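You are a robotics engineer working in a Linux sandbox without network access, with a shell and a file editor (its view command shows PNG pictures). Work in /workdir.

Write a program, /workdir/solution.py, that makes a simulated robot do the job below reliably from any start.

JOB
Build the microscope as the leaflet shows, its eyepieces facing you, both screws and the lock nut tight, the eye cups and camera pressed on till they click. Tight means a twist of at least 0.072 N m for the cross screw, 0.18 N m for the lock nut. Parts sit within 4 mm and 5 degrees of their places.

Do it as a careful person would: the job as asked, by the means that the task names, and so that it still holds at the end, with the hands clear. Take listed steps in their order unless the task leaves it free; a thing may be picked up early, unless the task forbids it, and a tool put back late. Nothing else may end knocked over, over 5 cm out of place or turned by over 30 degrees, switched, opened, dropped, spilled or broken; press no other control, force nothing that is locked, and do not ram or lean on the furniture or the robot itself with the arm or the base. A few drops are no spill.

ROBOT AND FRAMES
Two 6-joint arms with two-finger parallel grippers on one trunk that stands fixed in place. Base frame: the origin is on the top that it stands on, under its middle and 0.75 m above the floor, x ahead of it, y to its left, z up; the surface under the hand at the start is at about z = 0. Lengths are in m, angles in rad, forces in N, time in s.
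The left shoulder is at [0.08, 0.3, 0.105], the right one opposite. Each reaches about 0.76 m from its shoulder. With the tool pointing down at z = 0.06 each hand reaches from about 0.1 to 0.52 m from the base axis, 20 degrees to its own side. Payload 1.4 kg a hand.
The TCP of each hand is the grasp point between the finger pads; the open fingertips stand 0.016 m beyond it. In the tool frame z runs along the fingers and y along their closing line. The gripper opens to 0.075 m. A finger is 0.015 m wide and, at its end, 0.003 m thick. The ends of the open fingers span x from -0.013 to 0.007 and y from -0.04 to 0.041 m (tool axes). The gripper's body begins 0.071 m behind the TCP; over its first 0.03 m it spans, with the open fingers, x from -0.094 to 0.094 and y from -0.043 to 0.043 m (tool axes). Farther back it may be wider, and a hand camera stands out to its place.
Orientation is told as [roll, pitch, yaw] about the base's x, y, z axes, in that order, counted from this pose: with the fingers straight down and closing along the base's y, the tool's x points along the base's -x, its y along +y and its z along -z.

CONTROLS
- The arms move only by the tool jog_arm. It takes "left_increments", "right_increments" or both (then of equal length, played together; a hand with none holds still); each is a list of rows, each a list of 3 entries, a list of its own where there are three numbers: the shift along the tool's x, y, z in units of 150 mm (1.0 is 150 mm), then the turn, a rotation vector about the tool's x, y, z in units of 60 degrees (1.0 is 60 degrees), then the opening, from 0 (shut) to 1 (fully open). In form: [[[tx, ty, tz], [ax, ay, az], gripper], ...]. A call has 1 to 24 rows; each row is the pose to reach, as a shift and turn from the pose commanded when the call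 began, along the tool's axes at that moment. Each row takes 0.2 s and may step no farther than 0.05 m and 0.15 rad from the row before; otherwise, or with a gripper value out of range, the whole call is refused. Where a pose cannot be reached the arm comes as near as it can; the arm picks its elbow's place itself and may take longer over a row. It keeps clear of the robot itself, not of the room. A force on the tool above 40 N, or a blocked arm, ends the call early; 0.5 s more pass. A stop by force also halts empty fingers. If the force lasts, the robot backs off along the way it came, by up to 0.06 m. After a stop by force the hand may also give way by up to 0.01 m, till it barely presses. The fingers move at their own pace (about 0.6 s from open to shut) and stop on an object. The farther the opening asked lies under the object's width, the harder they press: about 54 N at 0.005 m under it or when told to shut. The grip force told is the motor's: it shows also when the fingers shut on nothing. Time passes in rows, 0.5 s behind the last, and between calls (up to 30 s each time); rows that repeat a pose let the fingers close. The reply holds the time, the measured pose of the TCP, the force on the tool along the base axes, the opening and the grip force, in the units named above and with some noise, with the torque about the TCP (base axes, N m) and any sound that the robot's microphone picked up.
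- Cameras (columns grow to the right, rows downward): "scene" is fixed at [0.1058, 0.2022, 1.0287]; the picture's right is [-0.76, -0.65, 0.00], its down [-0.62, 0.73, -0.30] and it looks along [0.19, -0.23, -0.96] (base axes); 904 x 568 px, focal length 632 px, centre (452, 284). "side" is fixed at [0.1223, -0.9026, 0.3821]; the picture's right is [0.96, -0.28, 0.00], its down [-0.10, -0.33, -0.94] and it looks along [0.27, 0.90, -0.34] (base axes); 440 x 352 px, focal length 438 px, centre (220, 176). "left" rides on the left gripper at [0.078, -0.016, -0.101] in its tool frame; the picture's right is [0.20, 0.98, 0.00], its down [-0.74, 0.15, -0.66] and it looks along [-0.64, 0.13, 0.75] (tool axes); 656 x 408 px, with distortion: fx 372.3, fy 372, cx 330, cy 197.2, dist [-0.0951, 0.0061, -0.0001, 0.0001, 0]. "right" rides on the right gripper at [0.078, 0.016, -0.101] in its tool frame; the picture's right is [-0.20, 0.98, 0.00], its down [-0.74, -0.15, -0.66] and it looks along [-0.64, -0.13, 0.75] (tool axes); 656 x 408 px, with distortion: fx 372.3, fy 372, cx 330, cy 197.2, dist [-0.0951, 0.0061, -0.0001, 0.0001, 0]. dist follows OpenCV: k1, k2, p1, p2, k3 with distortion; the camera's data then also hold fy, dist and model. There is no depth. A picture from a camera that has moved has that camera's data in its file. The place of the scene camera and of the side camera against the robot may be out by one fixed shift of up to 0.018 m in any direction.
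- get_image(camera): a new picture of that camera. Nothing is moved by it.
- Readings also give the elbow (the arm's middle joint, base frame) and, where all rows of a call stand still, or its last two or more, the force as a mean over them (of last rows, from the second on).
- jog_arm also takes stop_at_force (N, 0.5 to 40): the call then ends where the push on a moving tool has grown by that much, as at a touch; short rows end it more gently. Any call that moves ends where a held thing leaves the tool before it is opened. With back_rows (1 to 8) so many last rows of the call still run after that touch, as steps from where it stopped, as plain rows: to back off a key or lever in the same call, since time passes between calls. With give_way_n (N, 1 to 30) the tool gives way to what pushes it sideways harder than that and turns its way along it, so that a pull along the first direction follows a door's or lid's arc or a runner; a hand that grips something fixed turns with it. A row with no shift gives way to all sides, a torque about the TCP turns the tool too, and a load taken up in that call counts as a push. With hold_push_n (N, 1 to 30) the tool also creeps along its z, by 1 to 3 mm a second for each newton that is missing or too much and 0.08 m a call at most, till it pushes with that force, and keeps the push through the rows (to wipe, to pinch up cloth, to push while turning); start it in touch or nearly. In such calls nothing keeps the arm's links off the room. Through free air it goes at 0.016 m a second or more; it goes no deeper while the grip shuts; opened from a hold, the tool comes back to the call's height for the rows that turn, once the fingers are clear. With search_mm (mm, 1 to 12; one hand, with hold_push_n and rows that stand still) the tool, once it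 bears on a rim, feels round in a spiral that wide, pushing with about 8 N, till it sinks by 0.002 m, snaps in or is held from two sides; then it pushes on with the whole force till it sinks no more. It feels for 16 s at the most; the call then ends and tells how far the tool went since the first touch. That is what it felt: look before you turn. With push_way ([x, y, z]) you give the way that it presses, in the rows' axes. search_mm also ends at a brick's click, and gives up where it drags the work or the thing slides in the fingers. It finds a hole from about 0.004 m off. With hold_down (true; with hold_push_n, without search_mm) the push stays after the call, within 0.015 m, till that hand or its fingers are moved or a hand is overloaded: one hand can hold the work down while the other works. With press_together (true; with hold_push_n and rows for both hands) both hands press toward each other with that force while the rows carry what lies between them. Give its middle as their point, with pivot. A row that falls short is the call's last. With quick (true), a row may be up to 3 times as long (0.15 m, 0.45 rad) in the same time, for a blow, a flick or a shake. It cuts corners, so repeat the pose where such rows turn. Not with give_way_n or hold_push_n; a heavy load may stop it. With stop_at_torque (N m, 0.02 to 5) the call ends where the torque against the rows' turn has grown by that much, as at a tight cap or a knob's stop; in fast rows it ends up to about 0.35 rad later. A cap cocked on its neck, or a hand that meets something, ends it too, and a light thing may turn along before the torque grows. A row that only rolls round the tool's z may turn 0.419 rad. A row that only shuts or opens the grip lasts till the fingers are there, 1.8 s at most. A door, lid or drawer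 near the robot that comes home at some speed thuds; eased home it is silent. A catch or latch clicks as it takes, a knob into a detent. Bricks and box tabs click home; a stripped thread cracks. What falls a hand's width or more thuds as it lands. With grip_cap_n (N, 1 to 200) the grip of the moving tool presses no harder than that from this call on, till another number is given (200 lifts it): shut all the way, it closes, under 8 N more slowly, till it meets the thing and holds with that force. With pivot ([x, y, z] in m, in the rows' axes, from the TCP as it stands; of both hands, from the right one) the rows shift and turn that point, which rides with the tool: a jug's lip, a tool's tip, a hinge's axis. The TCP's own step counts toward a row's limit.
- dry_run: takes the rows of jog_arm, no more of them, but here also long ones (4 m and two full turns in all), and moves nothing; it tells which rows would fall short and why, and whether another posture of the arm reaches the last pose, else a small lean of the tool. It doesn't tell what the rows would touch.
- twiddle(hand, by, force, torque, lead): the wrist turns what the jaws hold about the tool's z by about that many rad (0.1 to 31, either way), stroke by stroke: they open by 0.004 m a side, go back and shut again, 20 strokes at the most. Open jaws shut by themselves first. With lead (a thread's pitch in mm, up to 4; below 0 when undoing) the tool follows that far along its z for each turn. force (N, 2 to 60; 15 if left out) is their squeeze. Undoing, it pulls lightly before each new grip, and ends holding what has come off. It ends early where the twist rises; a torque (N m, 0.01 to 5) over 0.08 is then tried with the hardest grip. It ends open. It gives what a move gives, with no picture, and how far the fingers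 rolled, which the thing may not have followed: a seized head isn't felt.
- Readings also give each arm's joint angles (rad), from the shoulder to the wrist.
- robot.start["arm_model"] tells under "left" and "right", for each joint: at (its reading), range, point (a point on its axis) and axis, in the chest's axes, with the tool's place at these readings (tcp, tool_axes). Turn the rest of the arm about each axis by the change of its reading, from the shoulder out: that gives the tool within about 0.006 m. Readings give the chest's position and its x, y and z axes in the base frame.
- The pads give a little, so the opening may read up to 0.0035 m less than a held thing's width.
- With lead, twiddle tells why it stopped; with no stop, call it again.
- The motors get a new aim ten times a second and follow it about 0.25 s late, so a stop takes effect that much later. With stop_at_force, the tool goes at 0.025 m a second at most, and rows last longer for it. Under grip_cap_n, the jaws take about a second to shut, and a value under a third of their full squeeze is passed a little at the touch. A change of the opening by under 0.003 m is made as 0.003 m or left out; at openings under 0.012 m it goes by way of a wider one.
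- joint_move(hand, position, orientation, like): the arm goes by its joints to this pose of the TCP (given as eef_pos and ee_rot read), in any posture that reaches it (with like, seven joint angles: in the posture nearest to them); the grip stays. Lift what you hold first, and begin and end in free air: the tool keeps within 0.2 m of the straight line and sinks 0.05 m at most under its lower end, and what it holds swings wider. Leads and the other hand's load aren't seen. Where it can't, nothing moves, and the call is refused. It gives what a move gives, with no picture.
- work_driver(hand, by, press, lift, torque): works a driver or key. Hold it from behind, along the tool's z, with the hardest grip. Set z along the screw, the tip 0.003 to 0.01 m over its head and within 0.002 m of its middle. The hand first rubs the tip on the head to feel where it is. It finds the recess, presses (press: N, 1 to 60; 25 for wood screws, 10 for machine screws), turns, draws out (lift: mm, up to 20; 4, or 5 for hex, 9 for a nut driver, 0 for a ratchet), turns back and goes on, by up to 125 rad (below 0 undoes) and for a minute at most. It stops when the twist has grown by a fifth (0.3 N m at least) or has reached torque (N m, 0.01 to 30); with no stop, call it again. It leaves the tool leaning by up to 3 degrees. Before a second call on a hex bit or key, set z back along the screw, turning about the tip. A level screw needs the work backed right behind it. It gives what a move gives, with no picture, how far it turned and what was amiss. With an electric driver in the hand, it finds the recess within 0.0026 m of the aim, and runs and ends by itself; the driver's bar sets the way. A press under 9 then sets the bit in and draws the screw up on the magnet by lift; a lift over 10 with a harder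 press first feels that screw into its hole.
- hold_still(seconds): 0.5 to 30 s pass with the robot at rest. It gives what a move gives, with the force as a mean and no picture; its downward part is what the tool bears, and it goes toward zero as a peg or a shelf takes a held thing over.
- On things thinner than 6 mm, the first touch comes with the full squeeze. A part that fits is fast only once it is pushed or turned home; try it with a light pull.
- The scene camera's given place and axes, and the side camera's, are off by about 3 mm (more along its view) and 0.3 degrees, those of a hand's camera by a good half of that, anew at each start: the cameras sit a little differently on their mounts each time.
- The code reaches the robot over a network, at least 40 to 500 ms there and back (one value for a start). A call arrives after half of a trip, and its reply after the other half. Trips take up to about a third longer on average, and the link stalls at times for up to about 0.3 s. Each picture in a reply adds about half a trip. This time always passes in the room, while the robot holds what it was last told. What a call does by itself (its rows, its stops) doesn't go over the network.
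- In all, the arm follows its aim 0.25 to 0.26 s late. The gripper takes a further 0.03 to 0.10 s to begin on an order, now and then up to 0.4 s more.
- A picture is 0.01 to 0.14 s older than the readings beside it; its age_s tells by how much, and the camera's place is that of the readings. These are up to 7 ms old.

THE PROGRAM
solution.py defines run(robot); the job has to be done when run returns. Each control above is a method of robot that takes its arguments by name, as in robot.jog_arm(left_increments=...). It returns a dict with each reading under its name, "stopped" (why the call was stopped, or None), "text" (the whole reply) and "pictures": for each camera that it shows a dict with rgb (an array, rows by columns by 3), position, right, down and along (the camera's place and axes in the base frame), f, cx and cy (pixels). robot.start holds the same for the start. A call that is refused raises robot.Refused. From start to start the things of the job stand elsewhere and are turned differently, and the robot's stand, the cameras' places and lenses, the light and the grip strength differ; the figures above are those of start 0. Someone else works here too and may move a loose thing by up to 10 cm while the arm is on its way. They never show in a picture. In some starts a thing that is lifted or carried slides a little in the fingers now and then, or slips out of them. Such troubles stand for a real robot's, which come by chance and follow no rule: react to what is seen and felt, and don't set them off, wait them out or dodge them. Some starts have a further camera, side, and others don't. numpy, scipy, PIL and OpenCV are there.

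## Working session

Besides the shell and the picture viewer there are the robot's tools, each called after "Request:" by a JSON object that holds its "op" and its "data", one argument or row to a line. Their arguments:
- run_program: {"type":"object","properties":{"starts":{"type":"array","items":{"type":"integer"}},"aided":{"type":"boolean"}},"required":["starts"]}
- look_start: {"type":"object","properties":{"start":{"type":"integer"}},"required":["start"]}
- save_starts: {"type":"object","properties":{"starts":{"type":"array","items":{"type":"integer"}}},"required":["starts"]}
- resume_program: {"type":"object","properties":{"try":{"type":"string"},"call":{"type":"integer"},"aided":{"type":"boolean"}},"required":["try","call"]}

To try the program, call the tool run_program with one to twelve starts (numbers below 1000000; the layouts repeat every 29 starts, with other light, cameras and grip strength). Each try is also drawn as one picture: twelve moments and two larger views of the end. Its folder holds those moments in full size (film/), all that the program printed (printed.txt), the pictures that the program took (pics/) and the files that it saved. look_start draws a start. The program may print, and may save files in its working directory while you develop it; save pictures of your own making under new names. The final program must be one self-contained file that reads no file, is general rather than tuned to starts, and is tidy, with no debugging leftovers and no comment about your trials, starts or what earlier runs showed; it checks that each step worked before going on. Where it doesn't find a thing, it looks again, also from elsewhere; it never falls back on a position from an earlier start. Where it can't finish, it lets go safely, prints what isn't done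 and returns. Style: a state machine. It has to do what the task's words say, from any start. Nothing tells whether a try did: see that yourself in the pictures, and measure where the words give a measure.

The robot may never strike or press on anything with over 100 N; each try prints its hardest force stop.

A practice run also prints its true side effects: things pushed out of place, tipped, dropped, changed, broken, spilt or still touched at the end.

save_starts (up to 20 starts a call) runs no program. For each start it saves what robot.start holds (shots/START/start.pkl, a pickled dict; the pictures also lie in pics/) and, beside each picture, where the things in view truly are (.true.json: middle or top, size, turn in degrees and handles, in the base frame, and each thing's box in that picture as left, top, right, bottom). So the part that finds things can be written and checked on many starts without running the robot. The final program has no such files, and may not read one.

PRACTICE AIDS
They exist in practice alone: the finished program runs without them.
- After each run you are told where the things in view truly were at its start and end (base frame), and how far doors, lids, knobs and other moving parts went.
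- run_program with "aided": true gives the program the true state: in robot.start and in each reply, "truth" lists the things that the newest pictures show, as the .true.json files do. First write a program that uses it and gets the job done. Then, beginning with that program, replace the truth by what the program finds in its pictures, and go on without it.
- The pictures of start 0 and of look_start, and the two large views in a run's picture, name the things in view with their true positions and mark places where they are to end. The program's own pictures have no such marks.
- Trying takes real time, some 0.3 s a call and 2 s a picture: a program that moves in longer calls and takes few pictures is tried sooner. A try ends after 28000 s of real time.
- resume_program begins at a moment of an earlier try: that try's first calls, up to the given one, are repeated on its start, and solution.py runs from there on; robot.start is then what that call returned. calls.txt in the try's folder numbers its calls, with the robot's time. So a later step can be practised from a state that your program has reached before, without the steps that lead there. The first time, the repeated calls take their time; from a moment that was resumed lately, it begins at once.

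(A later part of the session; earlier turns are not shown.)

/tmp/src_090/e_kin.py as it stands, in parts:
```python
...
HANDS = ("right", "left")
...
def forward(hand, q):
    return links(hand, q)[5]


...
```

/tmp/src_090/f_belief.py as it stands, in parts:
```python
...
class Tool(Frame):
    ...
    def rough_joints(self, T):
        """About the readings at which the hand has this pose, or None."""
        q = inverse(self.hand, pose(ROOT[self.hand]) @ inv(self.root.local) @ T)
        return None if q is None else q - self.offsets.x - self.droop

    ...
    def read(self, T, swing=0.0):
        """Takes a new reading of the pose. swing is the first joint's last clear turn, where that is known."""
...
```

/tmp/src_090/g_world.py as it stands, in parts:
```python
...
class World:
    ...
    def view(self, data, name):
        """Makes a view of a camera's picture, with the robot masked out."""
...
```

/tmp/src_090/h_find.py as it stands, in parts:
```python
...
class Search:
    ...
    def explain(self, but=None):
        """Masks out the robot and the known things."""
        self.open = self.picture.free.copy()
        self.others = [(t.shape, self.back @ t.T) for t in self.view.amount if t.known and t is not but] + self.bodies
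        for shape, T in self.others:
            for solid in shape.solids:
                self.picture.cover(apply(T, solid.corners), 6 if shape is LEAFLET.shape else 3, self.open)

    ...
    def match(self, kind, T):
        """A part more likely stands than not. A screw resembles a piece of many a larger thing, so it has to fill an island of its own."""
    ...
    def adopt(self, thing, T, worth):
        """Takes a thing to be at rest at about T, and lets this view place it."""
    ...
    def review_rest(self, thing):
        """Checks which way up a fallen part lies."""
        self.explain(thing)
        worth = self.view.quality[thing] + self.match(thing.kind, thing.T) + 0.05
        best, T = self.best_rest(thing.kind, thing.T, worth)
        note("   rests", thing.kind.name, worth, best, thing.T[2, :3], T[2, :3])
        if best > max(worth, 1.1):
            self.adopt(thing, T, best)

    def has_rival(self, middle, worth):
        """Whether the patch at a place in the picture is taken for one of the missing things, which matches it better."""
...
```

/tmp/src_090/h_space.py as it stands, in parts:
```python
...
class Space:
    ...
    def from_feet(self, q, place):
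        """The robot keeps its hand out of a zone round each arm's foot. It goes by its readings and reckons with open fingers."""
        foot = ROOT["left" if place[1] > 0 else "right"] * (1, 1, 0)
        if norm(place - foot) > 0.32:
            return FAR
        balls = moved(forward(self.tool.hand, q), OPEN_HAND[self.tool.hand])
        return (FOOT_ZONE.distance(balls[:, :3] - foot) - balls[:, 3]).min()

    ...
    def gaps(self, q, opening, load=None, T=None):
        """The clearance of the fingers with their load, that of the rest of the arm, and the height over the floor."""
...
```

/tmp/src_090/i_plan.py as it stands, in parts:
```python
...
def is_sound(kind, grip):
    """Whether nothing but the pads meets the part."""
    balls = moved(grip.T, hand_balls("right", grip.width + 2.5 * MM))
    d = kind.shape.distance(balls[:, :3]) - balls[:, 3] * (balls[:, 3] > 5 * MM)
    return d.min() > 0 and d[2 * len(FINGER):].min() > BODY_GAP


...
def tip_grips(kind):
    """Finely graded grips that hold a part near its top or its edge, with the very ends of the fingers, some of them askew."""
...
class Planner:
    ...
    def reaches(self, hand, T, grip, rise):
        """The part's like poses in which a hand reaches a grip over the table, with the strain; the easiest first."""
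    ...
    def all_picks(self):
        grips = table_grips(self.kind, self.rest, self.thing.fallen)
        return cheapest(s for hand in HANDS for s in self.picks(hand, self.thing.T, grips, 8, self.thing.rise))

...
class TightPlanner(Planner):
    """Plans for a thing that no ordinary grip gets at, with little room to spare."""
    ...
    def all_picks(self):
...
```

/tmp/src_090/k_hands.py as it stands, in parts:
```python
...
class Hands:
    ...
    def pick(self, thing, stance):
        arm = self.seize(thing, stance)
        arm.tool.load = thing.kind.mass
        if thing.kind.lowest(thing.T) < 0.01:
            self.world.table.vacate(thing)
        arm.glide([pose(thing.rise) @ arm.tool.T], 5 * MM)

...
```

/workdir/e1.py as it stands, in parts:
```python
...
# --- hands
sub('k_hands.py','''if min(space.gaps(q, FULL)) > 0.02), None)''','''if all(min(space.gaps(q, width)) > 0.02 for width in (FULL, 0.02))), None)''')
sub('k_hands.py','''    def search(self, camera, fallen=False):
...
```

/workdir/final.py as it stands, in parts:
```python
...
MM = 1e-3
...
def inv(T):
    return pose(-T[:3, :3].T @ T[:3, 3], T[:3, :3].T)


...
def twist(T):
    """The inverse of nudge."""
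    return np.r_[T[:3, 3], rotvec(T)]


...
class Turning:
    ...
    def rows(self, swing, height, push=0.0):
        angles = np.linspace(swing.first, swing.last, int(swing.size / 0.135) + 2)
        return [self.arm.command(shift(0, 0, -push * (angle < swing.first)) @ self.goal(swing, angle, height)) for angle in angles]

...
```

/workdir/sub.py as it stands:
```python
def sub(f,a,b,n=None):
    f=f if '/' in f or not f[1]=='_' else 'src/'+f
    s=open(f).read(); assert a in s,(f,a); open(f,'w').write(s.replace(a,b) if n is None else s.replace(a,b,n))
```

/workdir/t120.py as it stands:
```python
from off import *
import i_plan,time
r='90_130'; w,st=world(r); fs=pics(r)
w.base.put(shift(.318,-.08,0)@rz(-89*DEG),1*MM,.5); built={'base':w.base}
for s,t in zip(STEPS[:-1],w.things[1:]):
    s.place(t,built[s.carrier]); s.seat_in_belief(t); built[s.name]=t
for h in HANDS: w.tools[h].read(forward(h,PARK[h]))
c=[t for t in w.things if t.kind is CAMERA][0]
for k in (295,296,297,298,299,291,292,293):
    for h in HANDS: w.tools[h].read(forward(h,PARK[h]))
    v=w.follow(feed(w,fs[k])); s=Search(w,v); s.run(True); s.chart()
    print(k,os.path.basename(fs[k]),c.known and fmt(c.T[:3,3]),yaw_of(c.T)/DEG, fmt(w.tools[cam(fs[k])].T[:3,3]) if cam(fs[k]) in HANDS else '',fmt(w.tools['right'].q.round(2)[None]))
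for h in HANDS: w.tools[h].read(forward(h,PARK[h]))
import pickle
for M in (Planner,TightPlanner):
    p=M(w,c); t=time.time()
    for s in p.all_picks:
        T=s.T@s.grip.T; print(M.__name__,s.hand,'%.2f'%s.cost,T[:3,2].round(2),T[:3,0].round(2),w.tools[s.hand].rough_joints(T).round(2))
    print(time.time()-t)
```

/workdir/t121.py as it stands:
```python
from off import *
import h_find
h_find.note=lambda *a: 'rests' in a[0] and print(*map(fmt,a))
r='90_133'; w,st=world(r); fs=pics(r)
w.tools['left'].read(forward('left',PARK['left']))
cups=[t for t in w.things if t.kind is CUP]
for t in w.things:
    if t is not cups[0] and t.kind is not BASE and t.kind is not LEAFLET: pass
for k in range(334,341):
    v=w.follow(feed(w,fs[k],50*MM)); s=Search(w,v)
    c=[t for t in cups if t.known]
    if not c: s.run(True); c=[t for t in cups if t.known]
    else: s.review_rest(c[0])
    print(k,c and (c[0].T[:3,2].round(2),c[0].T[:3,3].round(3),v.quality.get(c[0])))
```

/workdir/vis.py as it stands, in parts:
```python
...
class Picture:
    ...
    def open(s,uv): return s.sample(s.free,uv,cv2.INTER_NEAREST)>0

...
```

```bash
cd /workdir && grep -n "^LOWER\|^UPPER\|^LIMITS\|^JOINT_GAP\|^RANGE\|def joint_room" -A2 src/*.py | head -20; sed -n "$(grep -n '^class TightPlanner' src/i_plan.py | cut -d: -f1),+52p" src/i_plan.py; sed -n "$(grep -n '^class Space' src/h_space.py | cut -d: -f1),+45p" src/h_space.py; grep -n "def settle" -A22 src/j_arm.py; grep -n "^CAMERA\b" -A5 src/c_parts.py; grep -n "^CUP\b" -A6 src/c_parts.py; grep -n "def table_grips" -A16 src/*.py;  grep -n "def sound_grips" -A8 src/*.py; grep -n "def toppled" -A12 src/c_parts.py; sed -n '1456,1480p' runs/090_start130/calls.txt >/dev/null; ls runs/090_start130/pics | grep png | sort -n | sed -n '292,311p' | tr '\n'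 ' '
```

```text
src/e_kin.py:8:UPPER_ARM, FOREARM, WRIST, HAND, HAND_OFFSET, SHOULDER_OFFSET = 0.264, 0.2522, 0.0739, 0.1666, 0.044, 0.02
src/e_kin.py-9-ELBOW_BEND = 0.2402
src/e_kin.py-10-JOINT_LOW = np.array([-2.5, -1.0, 0.45, -1.5359, -1.5359, -2.0595])
--
src/e_kin.py:65:def joint_room(q):
src/e_kin.py-66-    """How far the joints are from their nearest limit."""
src/e_kin.py-67-    return -1.0 if q is None else float(min((q - JOINT_LOW).min(), (JOINT_HIGH - q).min()))
class TightPlanner(Planner):
    """Plans for a thing that no ordinary grip gets at, with little room to spare."""

    BODY_GAP, ARRIVAL_GAP, LENIENCE = 1.5 * MM, 2 * MM, 5.5 * MM

    def all_picks(self):
        T, rise = self.thing.T, self.thing.rise
        options = [(self.crowding(hand, [P @ grip.T], grip.width + 7 * MM) + grip.cost + strain / 4, hand, grip, (strain, P))
                   for hand in HANDS if self.near(hand, T) for grip in tip_grips(self.kind) for strain, P in self.reaches(hand, T, grip, rise)]
        stances = (self.stance(hand, T, grip, rise, [option]) for cost, hand, grip, option in sorted(options, key=lambda option: option[0])
                   if cost < math.inf and is_sound(self.kind, grip.held))
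        return cheapest(itertools.islice(filter(None, stances), 12))


class HookPlanner(Planner):
    """Plans for a ring that lies too far out for any grip: the shut fingertips bear on it and draw it toward the arm.

    They go to its far edge if they can. Drawn by its near edge it may tumble, which brings it nearer too."""

    def all_picks(self):
        skin, middle = apply(self.thing.T, self.kind.skin), apply(self.thing.T, self.kind.shape.centre)
        top = skin[skin[:, 2] > skin[:, 2].max() - 2 * MM] - middle * (1, 1, 0)
        for far in (True, False) if self.kind is CUP else ():
            stances = []
            for hand, turn in itertools.product(HANDS, np.arange(-30, 31, 2.5)):
                heading = shift(*middle[:2], top[:, 2].max()) @ rz(math.atan2(*(middle - ROOT[hand])[1::-1]) + turn * DEG)
                tip = heading @ (shift((top @ heading[:3, 0]).max() + 2 * MM, 0, 0.5 * MM) if far else mm(-2, 0, -4))
                pull = max([-0.05 * (heading @ rz(veer * DEG))[:3, 0] for veer in (0, -25, 25)], key=self.gain)
                if all(self.has_room(pose(pull * s) @ self.thing.T, 3 * MM) for s in (0.5, 1.1)):
                    stances += [self.hook(hand, tip, lean, roll, pull) for lean in (52, 56, 60, 62) for roll in (90, -90, 75, -75)]
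            if any(stances):
                return cheapest(stances)
        return []

    def hook(self, hand, tip, lean, roll, pull):
        T, tool, way = self.thing.T, tip @ ry(-lean * DEG) @ DOWN @ rz(roll * DEG) @ pose(-FINGERTIP), unit(UP - 0.6 * tip[:3, 0])
        poses = [pose(pull * s + way * back) @ tool for s, back in ((0, 0.03), (0, 0), (0.25, 0), (0.5, 0), (1, 0), (1, 0.03))]
        cost = sum(self.strain(hand, X) for X in poses[:2])
        if cost < math.inf:
            cost += self.crowding(hand, poses, 0.0)
        return Stance(hand, T, self.grips[0].shifted(inv(T) @ tool, width=0.0, pull=pull), way, 0.03, 0.0, poses, cost) if cost < math.inf else None

    def gain(self, pull):
        """How near to an arm and how far from the other things a pull brings the ring."""
        place = self.thing.T[:3, 3] + pull + UP * 0.02
        room = min(shape.distance(apply(inv(T), place[None]))[0] for shape, T in self.others)
        return min(room, 0.07) - min(norm(place - root) for root in ROOT.values())

    def transfer(self, picks, spots, grips=None):
        return next((Errand(self.thing, pick, pick, False) for pick in picks), None)

class Space:
    """What one arm has to keep clear of: the table up to a floor, these (shape, pose) pairs and the other arm.

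    The robot keeps clear of itself in any case, so the room that it asks for may be reckoned with some lenience."""

    def __init__(self, world, hand, bodies, parked=False, floor=0.0, lenience=0.0):
        self.tool, other = world.tools[hand], world.tools[OTHER[hand]]
        self.table, self.floor, self.rng, self.lenience = world.table, floor, world.rng, lenience
        frames = other.frames(PARK[other.hand] if parked else other.q)
        self.other = np.vstack([arm_balls(frames), [*apply(frames[5], (-0.02, 0, -0.07)), 0.11]])
        self.bodies = [(shape, inv(T)) for shape, T in [*bodies, *ROBOT]]
        self.centres = np.array([apply(inv(back), shape.centre) for shape, back in self.bodies])
        self.radii = np.array([shape.radius for shape, _ in self.bodies])

    def distances(self, balls, count=None):
        """How far each ball is from the first count bodies, up to FAR."""
        P, r = balls[:, :3], balls[:, 3]
        d = np.minimum(self.table.distances(P) - r, FAR)
        middle = (P.min(0) + P.max(0)) / 2
        reach = (np.linalg.norm(P - middle, axis=1) + r).max() + FAR
        for k in np.flatnonzero((np.linalg.norm(self.centres - middle, axis=1) < self.radii + reach)[:count]):
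            shape, back = self.bodies[k]
            outside = np.maximum(np.abs(apply(back, P) - shape.centre) - (shape.high - shape.centre), 0)
            j = np.flatnonzero(np.sqrt((outside * outside).sum(1)) - r < d)
            if len(j):
                d[j] = np.minimum(d[j], shape.distance(apply(back, P[j])) - r[j])
        for *centre, radius in self.other[np.linalg.norm(self.other[:, :3] - middle, axis=1) < self.other[:, 3] + reach]:
            d = np.minimum(d, np.linalg.norm(P - centre, axis=1) - r - radius - 0.03)
        return d

    def from_feet(self, q, place):
        """The robot keeps its hand out of a zone round each arm's foot. It goes by its readings and reckons with open fingers."""
        foot = ROOT["left" if place[1] > 0 else "right"] * (1, 1, 0)
        if norm(place - foot) > 0.32:
            return FAR
        balls = moved(forward(self.tool.hand, q), OPEN_HAND[self.tool.hand])
        return (FOOT_ZONE.distance(balls[:, :3] - foot) - balls[:, 3]).min()

    def from_pole(self, q, arm):
        """The arm keeps off the pole, both where it is and where it reads, and it doesn't reach round behind it."""
        if norm(arm[-2, :2]) < 0.16:
            arm = np.vstack([arm, arm_balls(links(self.tool.hand, q))[2:]])
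        inward = q[0] if self.tool.hand == "right" else -q[0]
        return min((np.hypot(arm[2:, 0], arm[2:, 1]) - arm[2:, 3]).min() - POLE.outer[0] - 0.014, 0.2 * (2.1 - inward))

    def gaps(self, q, opening, load=None, T=None):
98:    def settle(self, T, tolerance, point=(0, 0, 0), axis=UP):
99-        """Creeps to T till a point of the tool is within tolerance of its place there, and less nearly along an axis.
100-
101-        Small shifts come out more exactly than turns do, so the tool is turned only where it has to be.
102-        Where something holds it up, it doesn't push on."""
103-        tries = []
104-        for _ in range(8):
105-            q, place = self.joints_for(T), apply(self.told, point)
106-            X = forward(self.hand, q)
107-            error, turn = apply(X, point) - place, rotvec(X[:3, :3] @ self.told[:3, :3].T)
108-            turn = 0.8 * turn * (norm(turn) > 0.5 * DEG + 5 * tolerance)
109-            if norm(error - 0.5 * axis * (axis @ error)) < tolerance and not turn.any() or norm(self.aim[:3, 3] - X[:3, 3]) > 0.025:
110-                break
111-            tries.append((norm(error), self.aim))
112-            if len(tries) > 2 and 1 * MM < tries[-1][0] > 0.6 * tries[-3][0]:
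113-                note("   held up", error * 1000)
114-                self.play([tries[-3][1]])
115-                break
116-            swing = wrist_azimuth(self.hand, pose(error) @ self.told) - self.tool.q[0]
117-            q[0] += (self.tool.slack + math.copysign(Tool.PLAY, swing)) * (abs(swing) > 0.04 * DEG)
118-            if not self.play([pose(apply(forward(self.hand, q), point) - place) @ about(place, nudge(np.r_[0, 0, 0, turn])) @ self.aim]):
119-                break
120-        self.keep_aim(T)
148:CAMERA = Kind("camera", [
149-    Solid(BLUE, (8, 44.5), box=(40.6, 40.6), bevel=2), Solid(BLACK, (0, 8), d=30, bevel=0.5),
150-    Solid(BLACK, (43, 44.6), box=(15.8, 5.7), weight=2, ends=(1,))], 2, 0.05,
151-    pinch((0, 0, 30), (0, 90), 40) + pinch((0, 0, 36), (0, 90), 40, 0.1, leans=(51, 57, 61)), falls=[ON_SIDE, ON_HEAD])
152-
153-BLOCK = Kind("wooden block", [Solid(PINE, (0, 11.3), box=(64, 24), bevel=0.4), *dots(11.3, 4.9, 18)], 2)
144:CUP = Kind("eye cup", [Solid(BLUE, (0, 16), d=34, bore=27.7, bevel=1), Solid(BLUE, (10, 12), d=28.6, bore=19.6)], 0, 0.01,
145-           pinch((0, 0, 9), [0], 34, spots=((0, 10),), squash=2.7), falls=[ON_SIDE, ON_HEAD], blur=0.6)
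146-TUBE = Kind("camera tube", [Solid(STEEL, (0, 33.7), d=30, bevel=1), Solid(BLACK, (33.7, 41), d=21.6, bevel=1)], 0, 0.04,
147-            pinch((0, 0, 23), [0], 30), falls=[ON_SIDE, ON_HEAD])
148-CAMERA = Kind("camera", [
149-    Solid(BLUE, (8, 44.5), box=(40.6, 40.6), bevel=2), Solid(BLACK, (0, 8), d=30, bevel=0.5),
150-    Solid(BLACK, (43, 44.6), box=(15.8, 5.7), weight=2, ends=(1,))], 2, 0.05,
src/i_plan.py:56:def table_grips(kind, rest=0, fallen=False):
src/i_plan.py-57-    """The sound grips in which the hand keeps off the table while the part lies on it in one of its rests."""
src/i_plan.py-58-    def keeps_off(T, width):
src/i_plan.py-59-        balls = moved(T, hand_balls("right", width + 7 * MM))
src/i_plan.py-60-        heights = balls[:, 2] - balls[:, 3]
src/i_plan.py-61-        return heights.min() > kind.gap and heights[2 * len(FINGER):].min() > BODY_GAP + 0.5 * MM
src/i_plan.py-62-    return [grip for grip in sound_grips(kind) + (steep_grips(kind) if fallen else [])
src/i_plan.py-63-            if any(keeps_off(kind.rests[rest] @ turn @ grip.T, grip.width) for turn in kind.turns)]
src/i_plan.py-64-
src/i_plan.py-65-
src/i_plan.py-66-def skewed(grip):
src/i_plan.py-67-    turns = [np.array([x, 0, z]) * DEG for x in (-12, -6, 0, 6, 12) for z in (-12, -6, 0, 6, 12) if 0 < math.hypot(x, z) < 14]
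src/i_plan.py-68-    return [grip.shifted(grip.T @ about(grip.spot, nudge(np.r_[0, 0, 0, turn])), squared=grip, cost=grip.cost + 3 * norm(turn)) for turn in turns]
src/i_plan.py-69-
src/i_plan.py-70-
src/i_plan.py-71-@functools.lru_cache(None)
src/i_plan.py-72-def tip_grips(kind):
src/i_plan.py:37:def sound_grips(kind):
src/i_plan.py-38-    return [grip for grip in kind.grips if is_sound(kind, grip)]
src/i_plan.py-39-
src/i_plan.py-40-
src/i_plan.py-41-@functools.lru_cache(None)
src/i_plan.py-42-def steep_grips(kind):
src/i_plan.py-43-    """Further grips for a part that has fallen over: from any side, higher or lower, and with the ends of the fingers too."""
src/i_plan.py-44-    grips = []
src/i_plan.py-45-    for grip, rise in itertools.product(kind.grips, np.array([0, 2.5, -3, -10]) * MM):
40:def toppled(solids, tilt, azimuth):
41-    """The pose of a body that lies on the table with this direction of its own pointing up."""
42-    T = ry(-tilt * DEG) @ rz(-azimuth * DEG)
43-    return shift(0, 0, -min(apply(T, solid.skin(1.5 * MM))[:, 2].min() for solid in solids)) @ T
44-
45-
46-class Kind:
47-    """A kind of thing: its shape, how many turns leave it alike (0: all), its mass and its grips.
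48-
49-    rest is how it is laid out and falls are the other ways in which it can come to lie.
50-    gap is how near the fingers may come to other things when they take it."""
51-
52-    def __init__(self, name, solids, folds, mass=0.0, grips=(), step=1.5, rest=np.eye(4), falls=(), gap=0.8, blur=0.35):
1521_right.png 1523_right.png 1530_right.png 1538_left.png 1543_right.png 1545_right.png 1548_right.png 1551_right.png 1555_left.png 1560_right.png 1567_right.png 1569_right.png 1574_right.png 1582_left.png 1587_right.png 1589_right.png 1591_right.png 1594_right.png 1600_right.png 1602_right.png 
```

```bash
cd /workdir && sed -n 20,160p src/h_find.py; grep -n "def rests" -B1 -A6 src/g_world.py
```

```text
        self.back = inv(view.camera.T)
        self.bodies = [(shape, self.back @ T) for shape, T in ROBOT]
        self.explain()
        self.maps, self.strangers = self.classify(), []

    def explain(self, but=None):
        """Masks out the robot and the known things."""
        self.open = self.picture.free.copy()
        self.others = [(t.shape, self.back @ t.T) for t in self.view.amount if t.known and t is not but] + self.bodies
        for shape, T in self.others:
            for solid in shape.solids:
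                self.picture.cover(apply(T, solid.corners), 6 if shape is LEAFLET.shape else 3, self.open)

    def on_table(self, uv, z=0.0):
        T = inv(self.back)
        rays = self.picture.rays(uv) @ T[:3, :3].T
        return T[:3, 3] + rays * ((z - T[2, 3]) / np.minimum(rays[:, 2:], -1e-3))

    def classify(self):
        """For each colour and side, a map of how much each pixel speaks for it; None with no table in view."""
        g = np.log(self.picture.image + 10)
        light, red, yellow = g.mean(-1), g[..., 0] - g[..., 1], g[..., 1] - g[..., 2]
        uv = np.argwhere(self.open[::4, ::4])[:, ::-1] * 4
        x, y, _ = self.on_table(uv).T
        u, v = uv[(x > -0.03) & (x < 0.6) & (y > -0.7) & (y < 0.6)].T
        warm = (red[v, u] > 0.08) & (red[v, u] < 0.42) & (yellow[v, u] > 0.22) & (yellow[v, u] < 0.55)
        if warm.sum() < 300:
            return None
        u, v = u[warm], v[warm]
        red, yellow = red - np.median(red[v, u]), yellow - np.median(yellow[v, u])
        pale = -(0.18 * red + 0.25 * yellow) / 0.095
        hue = (np.abs(pale) < 0.35) & (red < 0.15)
        share = (hue & (light > np.median(light[v, u]) - 0.7)).astype(np.float32)
        light = light - (cv2.blur(light * share, (101, 101)) + 0.02 * np.median(light[v, u])) / (cv2.blur(share, (101, 101)) + 0.02)
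        self.wood, self.light = hue & (light > -0.6), light
        uv = np.argwhere(cv2.erode((self.wood & self.open)[::2, ::2], np.ones((3, 3), np.uint8)))[:, ::-1] * 2
        x, y, _ = self.on_table(uv).T
        uv = np.vstack([uv[(x > -0.08) & (x < 0.72) & (np.abs(y) < 0.86)], np.c_[u, v][:3]])
        self.top = cv2.fillConvexPoly(np.zeros_like(self.open), cv2.convexHull(uv.astype(np.int32)), 1)
        maps = np.zeros((2 * len(ALBEDO), *light.shape), np.float32)
        maps[AROUND] = np.where(self.wood, 1, -1)
        for colour, limits in LOOKS.items():
            for side, (dark, bright, least, most) in enumerate((limits[:4], limits[4:])):
                fits = (light > dark) & (light < bright) & (pale > least) & (pale < most) & ((red > 0.2) == (colour == RED))
                maps[2 * colour + side] = np.where(fits, np.where(self.wood, 0.3, 1), -1)
        return maps

    def pattern(self, shape, T, count):
        """Points over a body as the camera sees it and on the table round it, with the map for each."""
        uv = self.picture.project(apply(self.back @ T, shape.rows[:, :3]))
        low, high = np.clip([uv.min(0), uv.max(0)], -60, np.array(self.open.shape[::-1]) + 60)
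        step = max(math.sqrt(np.prod(high - low) / count), 1.0)
        rim = math.ceil(2.0 / step) + 1
        us, vs = (np.arange(a - (rim + 1) * step, b + (rim + 2) * step, step) for a, b in zip(low, high))
        uv = grid(us, vs, 0)[:, :2]
        rays = self.picture.rays(uv)
        depth, what = cast([(shape, self.back @ T)], rays)
        inside = (what[:, 0] == 0).reshape(len(vs), len(us)).astype(np.uint8)
        near, far = (cv2.dilate(inside, np.ones((2 * k + 1,) * 2, np.uint8)).ravel() > 0 for k in (rim - 1, rim))
        around, inside = self.on_table(uv[far & ~near]), inside.ravel() > 0
        around = around[around[:, 0] < 0.67]
        points = np.vstack([apply(inv(self.back), rays[inside] * depth[inside, None]), around])
        shaded = (what[inside, 2] > 0) & ((what[inside, 3] != BLACK) | (abs(T[2, 2]) > 0.9))
        return points, np.r_[2 * what[inside, 3] + shaded, np.full(len(around), AROUND)].astype(int)

    def likeness(self, shape, T, shifts=np.zeros((1, 3)), count=900):
        """How well the colours in and round a body agree with the picture, under each shift."""
        points, labels = self.pattern(shape, T, count)
        uv = self.picture.project(apply(self.back, points + shifts[:, None]))
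        u, v = np.moveaxis(np.clip(np.round(uv).astype(int), 0, np.array(self.open.shape[::-1]) - 1), -1, 0)
        votes, least = self.maps[labels, v, u] * self.open[v, u], 0.3 if shape is LEAFLET.shape else 0.75
        inner, outer = (votes[:, part].sum(1) / np.maximum(self.open[v, u][:, part].sum(1), least * part.sum() + 1)
                        for part in (labels != AROUND, labels == AROUND))
        return 0.6 * inner + 0.4 * outer

    def islands(self):
        """Numbers the connected areas that aren't table."""
        return cv2.connectedComponents(cv2.morphologyEx((~self.wood).astype(np.uint8), cv2.MORPH_CLOSE, np.ones((3, 3), np.uint8)))[1]

    def outline(self, shape, T, margin=0):
        mask = np.ones_like(self.open)
        for solid in shape.solids:
            self.picture.cover(apply(self.back @ T, solid.corners), margin, mask)
        return mask == 0

    def match(self, kind, T):
        """A part more likely stands than not. A screw resembles a piece of many a larger thing, so it has to fill an island of its own."""
        likeness = self.likeness(kind.shape, T)[0]
        if kind is not SCREW:
            return likeness - 0.07 * (T[2, 2] < 0.9)
        own = self.outline(kind.shape, T)
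        island = np.isin(self.islands, np.setdiff1d(self.islands[own], [0]))
        overlap = (own & island).sum() / max((own | island).sum(), 1)
        return min(0.15 + (likeness + overlap) / 2, 3.5 * (overlap - 0.25))

    def guess(self, kind, middle, reach, rest, yaws=None):
        """The pose near a point at which the colours agree best, and how well."""
        steps = np.linspace(-reach, reach, 11)
        shifts, best = grid(steps, steps, 0.0), (-1.0, None)
        for yaw in yaws or np.arange(0, 360 // (1 if abs(rest[2, 2]) < 0.9 else kind.folds or 360), 15):
            T = kind.laid(rest, middle, yaw * DEG)
            scores = self.likeness(kind.shape, T, shifts, 150)
            best = max(best, (scores.max(), pose(shifts[scores.argmax()]) @ T), key=lambda b: b[0])
        return best

    def guesses(self, thing, middle):
        """For each way in which a thing may lie, how well and in what pose it agrees with the colours round a pixel."""
        kind, reach = thing.kind, 0.4 * thing.shape.radius + 2 * MM
        for rest in thing.rests:
            place = self.on_table(middle[None], min(apply(rest, kind.shape.centre)[2], 0.03 if kind is COLUMN else 1.0))[0]
            yield *self.guess(kind, place, reach, rest), kind, reach / 8 + MM

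    def patches(self):
        """The middle, width and mean votes of each patch that is neither table nor known, the largest first."""
        strange = cv2.morphologyEx((self.open & ~self.wood).astype(np.uint8), cv2.MORPH_CLOSE, np.ones((3, 3), np.uint8))
        found = []
        for neck in (1, 5, 11):
            mask = cv2.morphologyEx(strange & self.top, cv2.MORPH_OPEN, cv2.getStructuringElement(cv2.MORPH_ELLIPSE, (neck, neck)))
            count, labels, stats, middles = cv2.connectedComponentsWithStats(mask)
            for k in sorted(range(1, count), key=lambda k: -stats[k, 4]):
                x, y, w, h, area = stats[k]
                place = self.on_table(middles[k][None])[0]
                scale = apply(self.back, place)[2] / self.picture.f[0]
                own = labels[y:y + h, x:x + w] == k
                if (area > 5 * neck ** 2 and 0 < scale < 3 * MM and self.world.may_hold(place)
                        and self.open[y:y + h, x:x + w][own].mean() > 0.7):
                    found.append((middles[k], math.sqrt(area), scale, (self.maps[:, y:y + h, x:x + w][:, own] > 0).mean(1)))
        return found

    def fit(self, kind, T, metres, degrees, against=None):
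        A = adjoint(inv(T) @ self.view.camera.T)
        prior = on_table(T, metres, degrees if kind.has_heading(T) else 0.1) + A @ self.view.camera.doubt(against) @ A.T
        return Fit(self.picture, [(kind.shape, self.back @ T)] + self.others, prior)

    def confirm(self, kind, T, metres, degrees):
        """Fits a guess to the edges. Gives its worth and pose."""
        fit = self.fit(kind, T, metres, degrees)
        if fit.amount < 5 or fit.solve().quality < SEEN:
            return -1.0, T
        T = inv(self.back) @ fit.T
38-    @property
39:    def rests(self):
40-        return self.kind.rests if self.fallen else self.kind.rests[:1]
41-
42-    @property
43-    def loose(self):
44-        return self.parent is None and not any(getattr(other, "parent", None) is self for other in self.belief.members)
45-
```

```bash
cd /workdir && python3 - <<'E'
s=open('t120.py').read()
s=s.replace("import i_plan,time","import i_plan,time,h_find\nh_find.note=g_world.note=lambda *a:None").replace("(295,296,297,298,299,291,292,293)","(299,291,292)")
s=s[:s.index("import pickle")]+'''
p=TightPlanner(w,c); T0=c.T; rows=[]
print('bias',fmt(twist(inv(w.tools['right'].T)@forward('right',w.tools['right'].q))))
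for hand in HANDS:
  sp=p.spaces[hand]
  for grip in tip_grips(c.kind):
    for strain,P in p.reaches(hand,T0,grip,c.rise):
        T=P@grip.T; q=sp.tool.rough_joints(T); f,b,_=sp.gaps(q,grip.width+7*MM,T=T)
        rows.append((sp.from_feet(q,T[:3,3]),hand,f,b,T[2,3],grip.cost,T[:3,2].round(2),T[:3,0].round(2),q.round(2),is_sound(c.kind,grip.held)))
for hand in HANDS:
  print(hand,sum(r[1]==hand for r in rows))
  for r in sorted([r for r in rows if r[1]==hand],key=lambda r:-min(r[0]+.0055,r[2]+.003,r[3]))[:10]: print('foot %.1f %s finger %.1f body %.1f z %.1f cost %.2f'%(r[0]*1e3,r[1],r[2]*1e3,r[3]*1e3,r[4]*1e3,r[5]),*r[6:])
for s in p.all_picks[:6]:
    T=s.T@s.grip.T; q=w.tools[s.hand].rough_joints(T); print(s.hand,'%.2f'%s.cost,'z %.1f'%(T[2,3]*1e3),'foot %.1f'%(1e3*p.spaces[s.hand].from_feet(q,T[:3,3])),s.way.round(2),s.standoff,T[:3,3].round(4))
'''
open('t120.py','w').write(s)
s=open('t121.py').read().replace("for k in range(334,341):","cups[0].fallen=cups[1].fallen=True\nfor k in range(334,339):")
open('t121.py','w').write(s)
E
(timeout 100 python3 t120.py > /tmp/a.txt 2>&1 &) ; timeout 60 python3 t121.py 2>&1 | tail -12; sleep 3; cat /tmp/a.txt; sed -n "$(grep -n '    def gaps' src/h_space.py | cut -d: -f1),+16p" src/h_space.py; grep -n "^FOOT_ZONE" -A3 src/*.py; grep -n "^JOINT_HIGH" src/e_kin.py; sed -n 41,55p src/i_plan.py; sed -n 71,82p src/i_plan.py; sed -n 160,162p src/h_find.py; sed -n 262,279p src/h_find.py; grep -n "    def put" -A8 src/g_world.py src/f_belief.py; grep -n "^def on_table" -A8 src/*.py; python3 pv.py 90_124 150:200:2 -c 6
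```

```text
334 (array([-0.44, -0.9 , -0.  ]), array([ 0.23, -0.33,  0.02]), np.float64(0.8740281824870711))
   rests eye cup 1.594 1.75 [1 -1.32e-06 8.44e-06] [1 -0.00135 -0.0074]
335 (array([ 0.48,  0.87, -0.  ]), array([ 0.22, -0.34,  0.02]), np.float64(0.8954146053213465))
   rests eye cup 1.688 1.713 [1 9.64e-07 -1.48e-05] [1 -0.000301 -0.00101]
336 (array([-0.48, -0.88, -0.  ]), array([ 0.22, -0.32,  0.02]), np.float64(0.8888200998752418))
   rests eye cup 1.74 1.752 [1 1.59e-08 1.31e-05] [1 0.000255 -0.00315]
337 (array([ 0.48,  0.88, -0.  ]), array([ 0.22, -0.34,  0.02]), np.float64(0.8907184192381755))
   rests eye cup 1.697 1.712 [1 2.73e-08 -1e-05] [1 -0.000223 -0.0011]
338 (array([-0.48, -0.88, -0.  ]), array([ 0.22, -0.32,  0.02]), np.float64(0.8920620125824563))
    def gaps(self, q, opening, load=None, T=None):
        """The clearance of the fingers with their load, that of the rest of the arm, and the height over the floor."""
        frames = self.tool.frames(q)
        balls = hand_balls(self.tool.hand, opening)
        if load is not None:
            balls = np.vstack([np.c_[load, np.zeros(len(load))], balls])
        T = frames[5] if T is None else T
        balls = moved(T, balls)
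        d, n = self.distances(balls), len(PALM[self.tool.hand])
        arm = arm_balls(frames)
        hand = moved(frames[5], PALM[self.tool.hand][-7:])
        own = np.linalg.norm(hand[:, None, :3] - arm[:8, :3], axis=2) - hand[:, 3:] - arm[:8, 3] + 0.01
        stretch = frames[0][:3, 0] @ (frames[4][:3, 3] - frames[0][:3, 3]) - 0.04
        robot = min(own.min(), self.from_pole(q, arm) + self.lenience, self.from_feet(q, T[:3, 3])) + self.lenience
        body = min(d[-n:].min(), self.distances(arm[2:], -len(ROBOT)).min(), stretch, robot)
        return d[:-n].min(), body, (balls[:, 2] - balls[:, 3]).min() - self.floor

src/c_parts.py:159:FOOT_ZONE = Shape([Solid(BLACK, (0, 58), box=(66, 202)), Solid(BLACK, (0, 116), d=126)], 50)
src/c_parts.py-160-
src/c_parts.py-161-
src/c_parts.py-162-class Thread:
11:JOINT_HIGH = np.array([2.5, 2.0595, 2.75, 1.5359, 1.5359, 2.0595])
@functools.lru_cache(None)
def steep_grips(kind):
    """Further grips for a part that has fallen over: from any side, higher or lower, and with the ends of the fingers too."""
    grips = []
    for grip, rise in itertools.product(kind.grips, np.array([0, 2.5, -3, -10]) * MM):
        pad = apply(grip.T, grip.spot + (0, grip.width / 2, 0)) + UP * rise
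        if not grip.lean and np.abs(grip.T[:2, 1]).max() > 0.99 and kind.shape.distance(pad[None])[0] < 0.6 * MM:
            for lean, way, depth in itertools.product((39, 45, 51, 70, 90, 110, 129, 135, 141), (1, -1), {grip.spot[2], 14 * MM}):
                spot = np.array([grip.spot[0], 0, depth])
                grips.append(grip.shifted(shift(0, 0, rise) @ grip.T @ pose(grip.spot) @ ry(way * lean * DEG) @ pose(-spot),
                                          spot=spot, lean=lean, cost=grip.cost + 0.1 + 60 * (depth - grip.spot[2]) + 20 * abs(rise)))
    return [grip for grip in grips if is_sound(kind, grip)]


@functools.lru_cache(None)
@functools.lru_cache(None)
def tip_grips(kind):
    """Finely graded grips that hold a part near its top or its edge, with the very ends of the fingers, some of them askew."""
    grips = []
    for grip in sound_grips(kind):
        pad, axis = apply(grip.T, grip.spot + (0, grip.width / 2, 0)), grip.axis if kind.folds else np.eye(4)
        along = np.cross(grip.T[:3, 1], UP) * 12 * MM
        rises = [0.0] + [z for z in (3 * MM, 6 * MM) if kind.shape.distance((pad + UP * (z + 3 * MM))[None])[0] < 1 * MM][-1:]
        if axis is None:
            moves = [pose(along * s) for s in (0, 1, -1) if not s or kind.shape.distance((pad + 1.3 * s * along)[None])[0] < 1 * MM]
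        else:
            moves = [axis @ rz(angle * DEG) @ inv(axis) for angle in (-10, 0, 10)]
        T = inv(self.back) @ fit.T
        return fit.quality + self.match(kind, T), T

        self.chart()

    def identify(self, middle, width, scale, votes, least=0.0):
        """Tells whether a patch is one of the things that aren't known."""
        wanted, size, guesses = {t.kind: t for t in self.world.things[:-2] if not t.known}, width * scale, []
        for kind, thing in wanted.items():
            if kind.sizes[0] < size < kind.sizes[1] and kind.shape.radius > 10 * scale and votes[kind.colours].max() > 0.25:
                guesses += self.guesses(thing, middle)
        if BLOCK in wanted and size < 8 * MM and scale < 1.5 * MM and votes[2 * BLACK] > 0.25:
            x, y, _ = self.on_table(middle[None], BLOCK.shape.high[2])[0]
            poses = [shift(x, y, 0) @ rz(a * DEG) @ mm(18, 0, 0) for a in range(0, 360, 6)]
            other_holes = [self.picture.project(apply(self.back @ T, [(0.018, 0, 0.011)])) for T in poses]
            darkest = np.argmin([self.picture.sample(self.picture.image, uv).sum() for uv in other_holes])
            guesses.append((1.0, poses[darkest], BLOCK, 1.5 * MM))
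        found = [(*self.confirm(kind, T, metres, 6), kind) for k, (score, T, kind, metres) in enumerate(sorted(guesses, key=lambda g: -g[0]))
                 if score > 0.35 and (k < 3 or wanted[kind].fallen)]
        worth, T, kind = max(found, key=lambda f: f[0], default=(0, None, None))
        found and note("   patch", middle.round(), size * 1000, scale * 1000, *["%s %.2f" % (f[2].name, f[0]) for f in found])
src/g_world.py:54:    def put(self, T, metres, degrees):
src/g_world.py-55-        self.reset(None, T, on_table(T, metres, degrees if self.kind.has_heading(T) else 0.1))
src/g_world.py-56-        self.known, self.rise, self.misses = True, UP * HOVER, 0
src/g_world.py-57-
src/g_world.py-58-    def relabel(self, T):
src/g_world.py-59-        """Takes a pose that leaves the thing alike as its pose."""
src/g_world.py-60-        A, P = adjoint(inv(T) @ self.T), self.belief.P
src/g_world.py-61-        self.local = self.local @ inv(self.T) @ T
src/g_world.py-62-        P[self.slot] = A @ P[self.slot]
src/g_world.py:9:def on_table(T, metres, degrees):
src/g_world.py-10-    """The covariance of a thing that rests on the table and may slide and turn there."""
src/g_world.py-11-    A = adjoint(inv(T) @ shift(T[0, 3], T[1, 3], 0))
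src/g_world.py-12-    return A @ spread((metres, metres, 0.05 * MM), np.array([0.03, 0.03, degrees])) @ A.T
src/g_world.py-13-
src/g_world.py-14-
src/g_world.py-15-def loosely(shape, metres, degrees):
src/g_world.py-16-    """The covariance of a thing that may shift any way and turn about its middle."""
src/g_world.py-17-    A = adjoint(pose(shape.centre))
384 pictures
```

View /workdir/v/a.png

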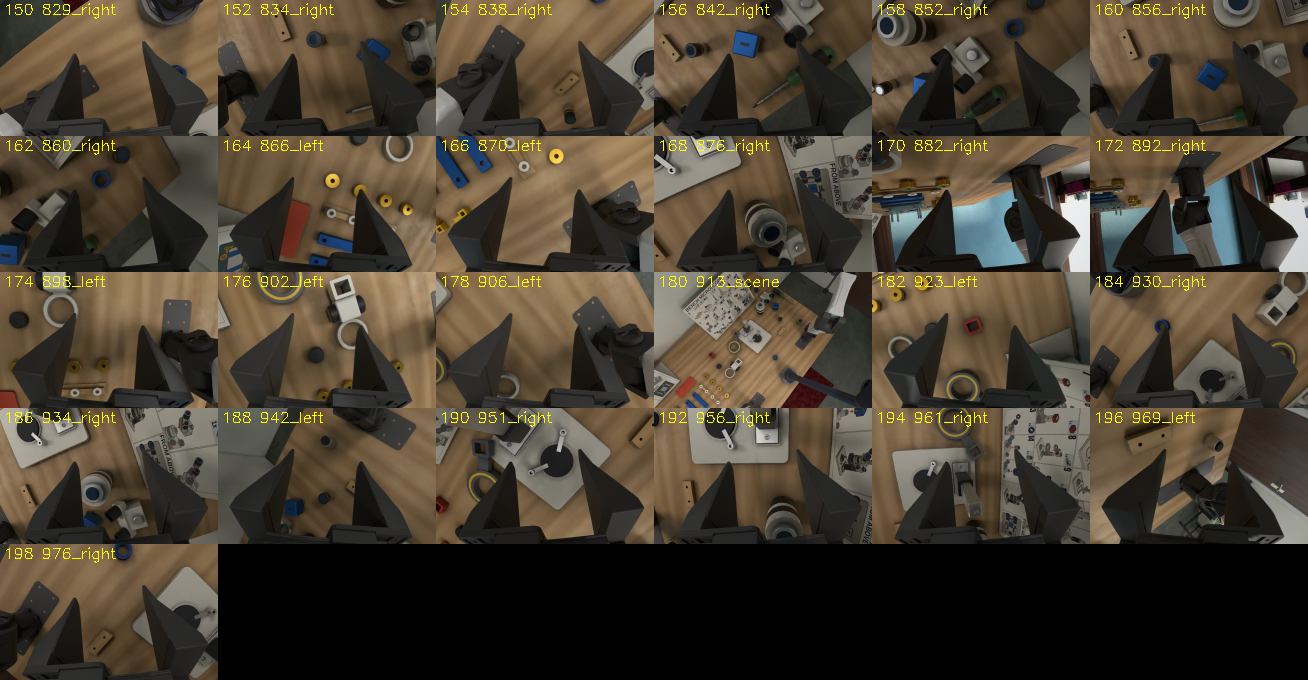

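```bash
cd /workdir && cat /tmp/a.txt; grep -n "self.misses" src/g_world.py | head -3; sed -n 24,37p src/g_world.py; grep -n "^import\|^from" src/a_geom.py; sed -n 83,88p src/i_plan.py; grep -n "^TIP_CORNERS\|^FINGERTIP\|^LOW_POINTS\|^HOVER" -A1 src/*.py; python3 - <<'E'
from sub import sub
# hysteresis
sub('h_find.py','''        """Checks which way up a fallen part lies."""
        self.explain(thing)
        worth = self.view.quality[thing] + self.match(thing.kind, thing.T) + 0.05
''','''        """Checks which way up a fallen part lies. Each change of mind takes a clearer lead than the last."""
        self.explain(thing)
        worth = self.view.quality[thing] + self.match(thing.kind, thing.T) + 0.05 + 0.06 * thing.flips
''')
sub('h_find.py','''        if best > max(worth, 1.1):
            self.adopt(thing, T, best)
''','''        if best > max(worth, 1.1):
            self.adopt(thing, T, best)
            thing.flips += 1
''')
sub('k_hands.py','''        arm.tool.load = thing.kind.mass
        if thing.kind.lowest''','''        arm.tool.load, thing.flips = thing.kind.mass, 0
        if thing.kind.lowest''')
E
python3 pv.py 90_124 108:132 -c 6
```

```text
299 1555_left.png False 0.0 [0.0983 -0.138 0.154] [-1.2 -0.3 1.6 1 -0 0]
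291 1521_right.png [0.058 -0.17 3.49e-06] 7.106850471733459 [0.0605 -0.159 0.0857] [1.45 -0.12 2.15 1.39 0.05 -0.18]
292 1523_right.png [0.058 -0.17 2.38e-06] 7.051614298991921 [0.059 -0.164 0.0609] [1.46 -0.12 2.24 1.29 0.05 -0.17]
bias [6.8 -4.4 -2.2|3.3 2.4 3.5]
right 2290
foot 13.9 right finger 18.7 body 16.0 z 42.4 cost 0.76 [-0.17 -0.35 -0.92] [ 0.01 -0.94  0.35] [ 1.39  0.08  2.22  1.28  0.09 -0.11] True
foot 13.9 right finger 20.8 body 15.9 z 48.4 cost 0.76 [-0.17 -0.35 -0.92] [ 0.01 -0.94  0.35] [ 1.39  0.07  2.2   1.3   0.09 -0.11] True
foot 10.3 right finger 22.7 body 11.0 z 48.3 cost 0.69 [-0.17 -0.36 -0.92] [ 0.12 -0.93  0.34] [ 1.41  0.08  2.2   1.31  0.09 -0.2 ] True
foot 10.2 right finger 19.6 body 11.0 z 42.3 cost 0.69 [-0.17 -0.36 -0.92] [ 0.12 -0.93  0.34] [ 1.41  0.09  2.21  1.28  0.09 -0.2 ] True
foot 4.0 right finger 23.5 body 8.5 z 48.7 cost 0.76 [-0.18 -0.2  -0.96] [ 0.22 -0.96  0.16] [ 1.4  -0.09  2.29  1.24  0.13 -0.33] True
foot 15.4 right finger 19.0 body 7.8 z 47.9 cost 0.76 [-0.15 -0.46 -0.88] [ 0.01 -0.89  0.46] [ 1.4   0.19  2.14  1.36  0.07 -0.08] True
foot 15.4 right finger 13.5 body 7.8 z 41.9 cost 0.76 [-0.15 -0.46 -0.88] [ 0.01 -0.89  0.46] [ 1.4   0.2   2.15  1.34  0.07 -0.08] True
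foot 4.0 right finger 19.3 body 6.3 z 42.7 cost 0.76 [-0.18 -0.2  -0.96] [ 0.22 -0.96  0.16] [ 1.4  -0.09  2.3   1.21  0.13 -0.33] True
foot 6.4 right finger 24.6 body 5.5 z 48.2 cost 0.76 [-0.16 -0.37 -0.92] [ 0.22 -0.92  0.33] [ 1.43  0.08  2.19  1.32  0.1  -0.29] True
foot 6.4 right finger 19.4 body 5.5 z 42.2 cost 0.76 [-0.16 -0.37 -0.92] [ 0.22 -0.92  0.33] [ 1.43  0.09  2.21  1.29  0.1  -0.29] True
left 2221
foot 16.0 left finger 7.4 body -0.2 z 46.1 cost 0.76 [-0.14 -0.56 -0.81] [-0.21  0.82 -0.53] [-1.5   0.4   1.73  0.39 -0.21 -0.19] True
foot 14.1 left finger 8.5 body -0.3 z 40.1 cost 0.76 [-0.14 -0.56 -0.81] [-0.21  0.82 -0.53] [-1.5   0.41  1.75  0.37 -0.21 -0.19] True
foot 20.5 left finger 22.6 body -1.0 z 44.2 cost 0.76 [-0.12 -0.72 -0.68] [-0.19  0.69 -0.7 ] [-1.5   0.28  2.01  0.02 -0.2  -0.19] True
foot 19.6 left finger 16.6 body -1.1 z 38.2 cost 0.76 [-0.12 -0.72 -0.68] [-0.19  0.69 -0.7 ] [-1.5   0.29  2.02 -0.   -0.2  -0.19] True
foot 16.8 left finger 16.8 body -1.6 z 39.2 cost 0.76 [-0.13 -0.64 -0.75] [-0.2   0.76 -0.62] [-1.5   0.34  1.89  0.18 -0.2  -0.19] True
foot 18.7 left finger 16.9 body -1.6 z 45.2 cost 0.76 [-0.13 -0.64 -0.75] [-0.2   0.76 -0.62] [-1.5   0.33  1.88  0.2  -0.2  -0.19] True
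foot 21.1 left finger 28.5 body -3.4 z 49.1 cost 0.86 [-0.11 -0.79 -0.61] [-0.18  0.62 -0.77] [-1.5   0.23  2.12 -0.15 -0.19 -0.19] True
foot 13.7 left finger 10.3 body -3.5 z 46.1 cost 0.69 [-0.14 -0.55 -0.82] [-0.1   0.83 -0.54] [-1.51  0.41  1.71  0.41 -0.2  -0.09] True
foot 11.1 left finger 10.7 body -3.6 z 40.1 cost 0.69 [-0.14 -0.55 -0.82] [-0.1   0.83 -0.54] [-1.51  0.41  1.73  0.39 -0.2  -0.09] True
foot 17.7 left finger 24.4 body -4.5 z 44.3 cost 0.69 [-0.12 -0.71 -0.69] [-0.09  0.7  -0.71] [-1.51  0.28  2.    0.04 -0.19 -0.09] True
right 1.26 z 42.4 foot 13.9 [0.17 0.35 0.92] 0.04 [ 0.06 -0.17  0.04]
right 1.27 z 42.3 foot 10.2 [0.17 0.36 0.92] 0.04 [ 0.06 -0.17  0.04]
right 1.28 z 48.4 foot 13.9 [0.17 0.35 0.92] 0.04 [ 0.06 -0.17  0.05]
right 1.28 z 48.3 foot 10.3 [0.17 0.36 0.92] 0.04 [ 0.06 -0.17  0.05]
right 1.40 z 48.7 foot 4.0 [0.18 0.2  0.96] 0.04 [ 0.06 -0.17  0.05]
right 1.49 z 41.9 foot 15.4 [0.15 0.46 0.88] 0.04 [ 0.06 -0.16  0.04]
36:        self.play, self.rise, self.misses, self.fallen = np.zeros((6, 6)), UP * HOVER, 0, False
56:        self.known, self.rise, self.misses = True, UP * HOVER, 0


class Thing(Frame):
    """A part or fixture.

    grain is the finest pixel size at which its kind has been checked and worth the best match found then.
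    play is how it may move in its seat, and rise the way by which it comes free.
    misses counts the pictures that have lacked it since it was last seen. Once it has been lost, it may have fallen over."""

    def __init__(self, belief, kind):
        super().__init__(belief, None, np.eye(4), np.zeros((6, 6)))
        self.kind, self.shape, self.known, self.grain, self.worth = kind, kind.shape, False, math.inf, 0.0
        self.play, self.rise, self.misses, self.fallen = np.zeros((6, 6)), UP * HOVER, 0, False

1:import collections
2:import contextlib
3:import copy
4:import functools
5:import itertools
6:import math
8:import cv2
9:import numpy as np
        for rise, move, lean, depth in itertools.product(rises, moves, (-3, 0, 3) if grip.lean < 30 else (-2, 0, 2), (13 * MM, 15.5 * MM)):
            spot = np.array([grip.spot[0], 0, max(depth, grip.spot[2])])
            grips.append(grip.shifted(shift(0, 0, rise) @ move @ grip.T @ pose(grip.spot) @ ry(lean * DEG) @ pose(-spot),
                                      spot=spot, cost=grip.cost + 100 * (depth - 13 * MM)))
            if not grip.squash and not lean and depth < 15 * MM and norm(move - np.eye(4)) < 1e-9:
                grips += skewed(grips[-1])
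src/e_kin.py:124:FINGERTIP, TIP_CORNERS = np.array([0, 0, 16]) * MM, np.array([(7, 0, 16), (-6, 0, 16)]) * MM
src/e_kin.py-125-PALM = {hand: palm_balls(hand) for hand in HANDS}
--
src/g_world.py:5:HOVER = 17 * MM
src/g_world.py-6-SEEN, LIKELY, SURE = 0.45, 1.3, 1.55
--
src/i_plan.py:8:LOW_POINTS = np.array([(x * MM, y * MM, z * MM, 1) for x, z in ((7, 16), (-6, 16), (-94, -59), (90, -100)) for y in (3, -3)]).T
src/i_plan.py-9-
384 pictures
```

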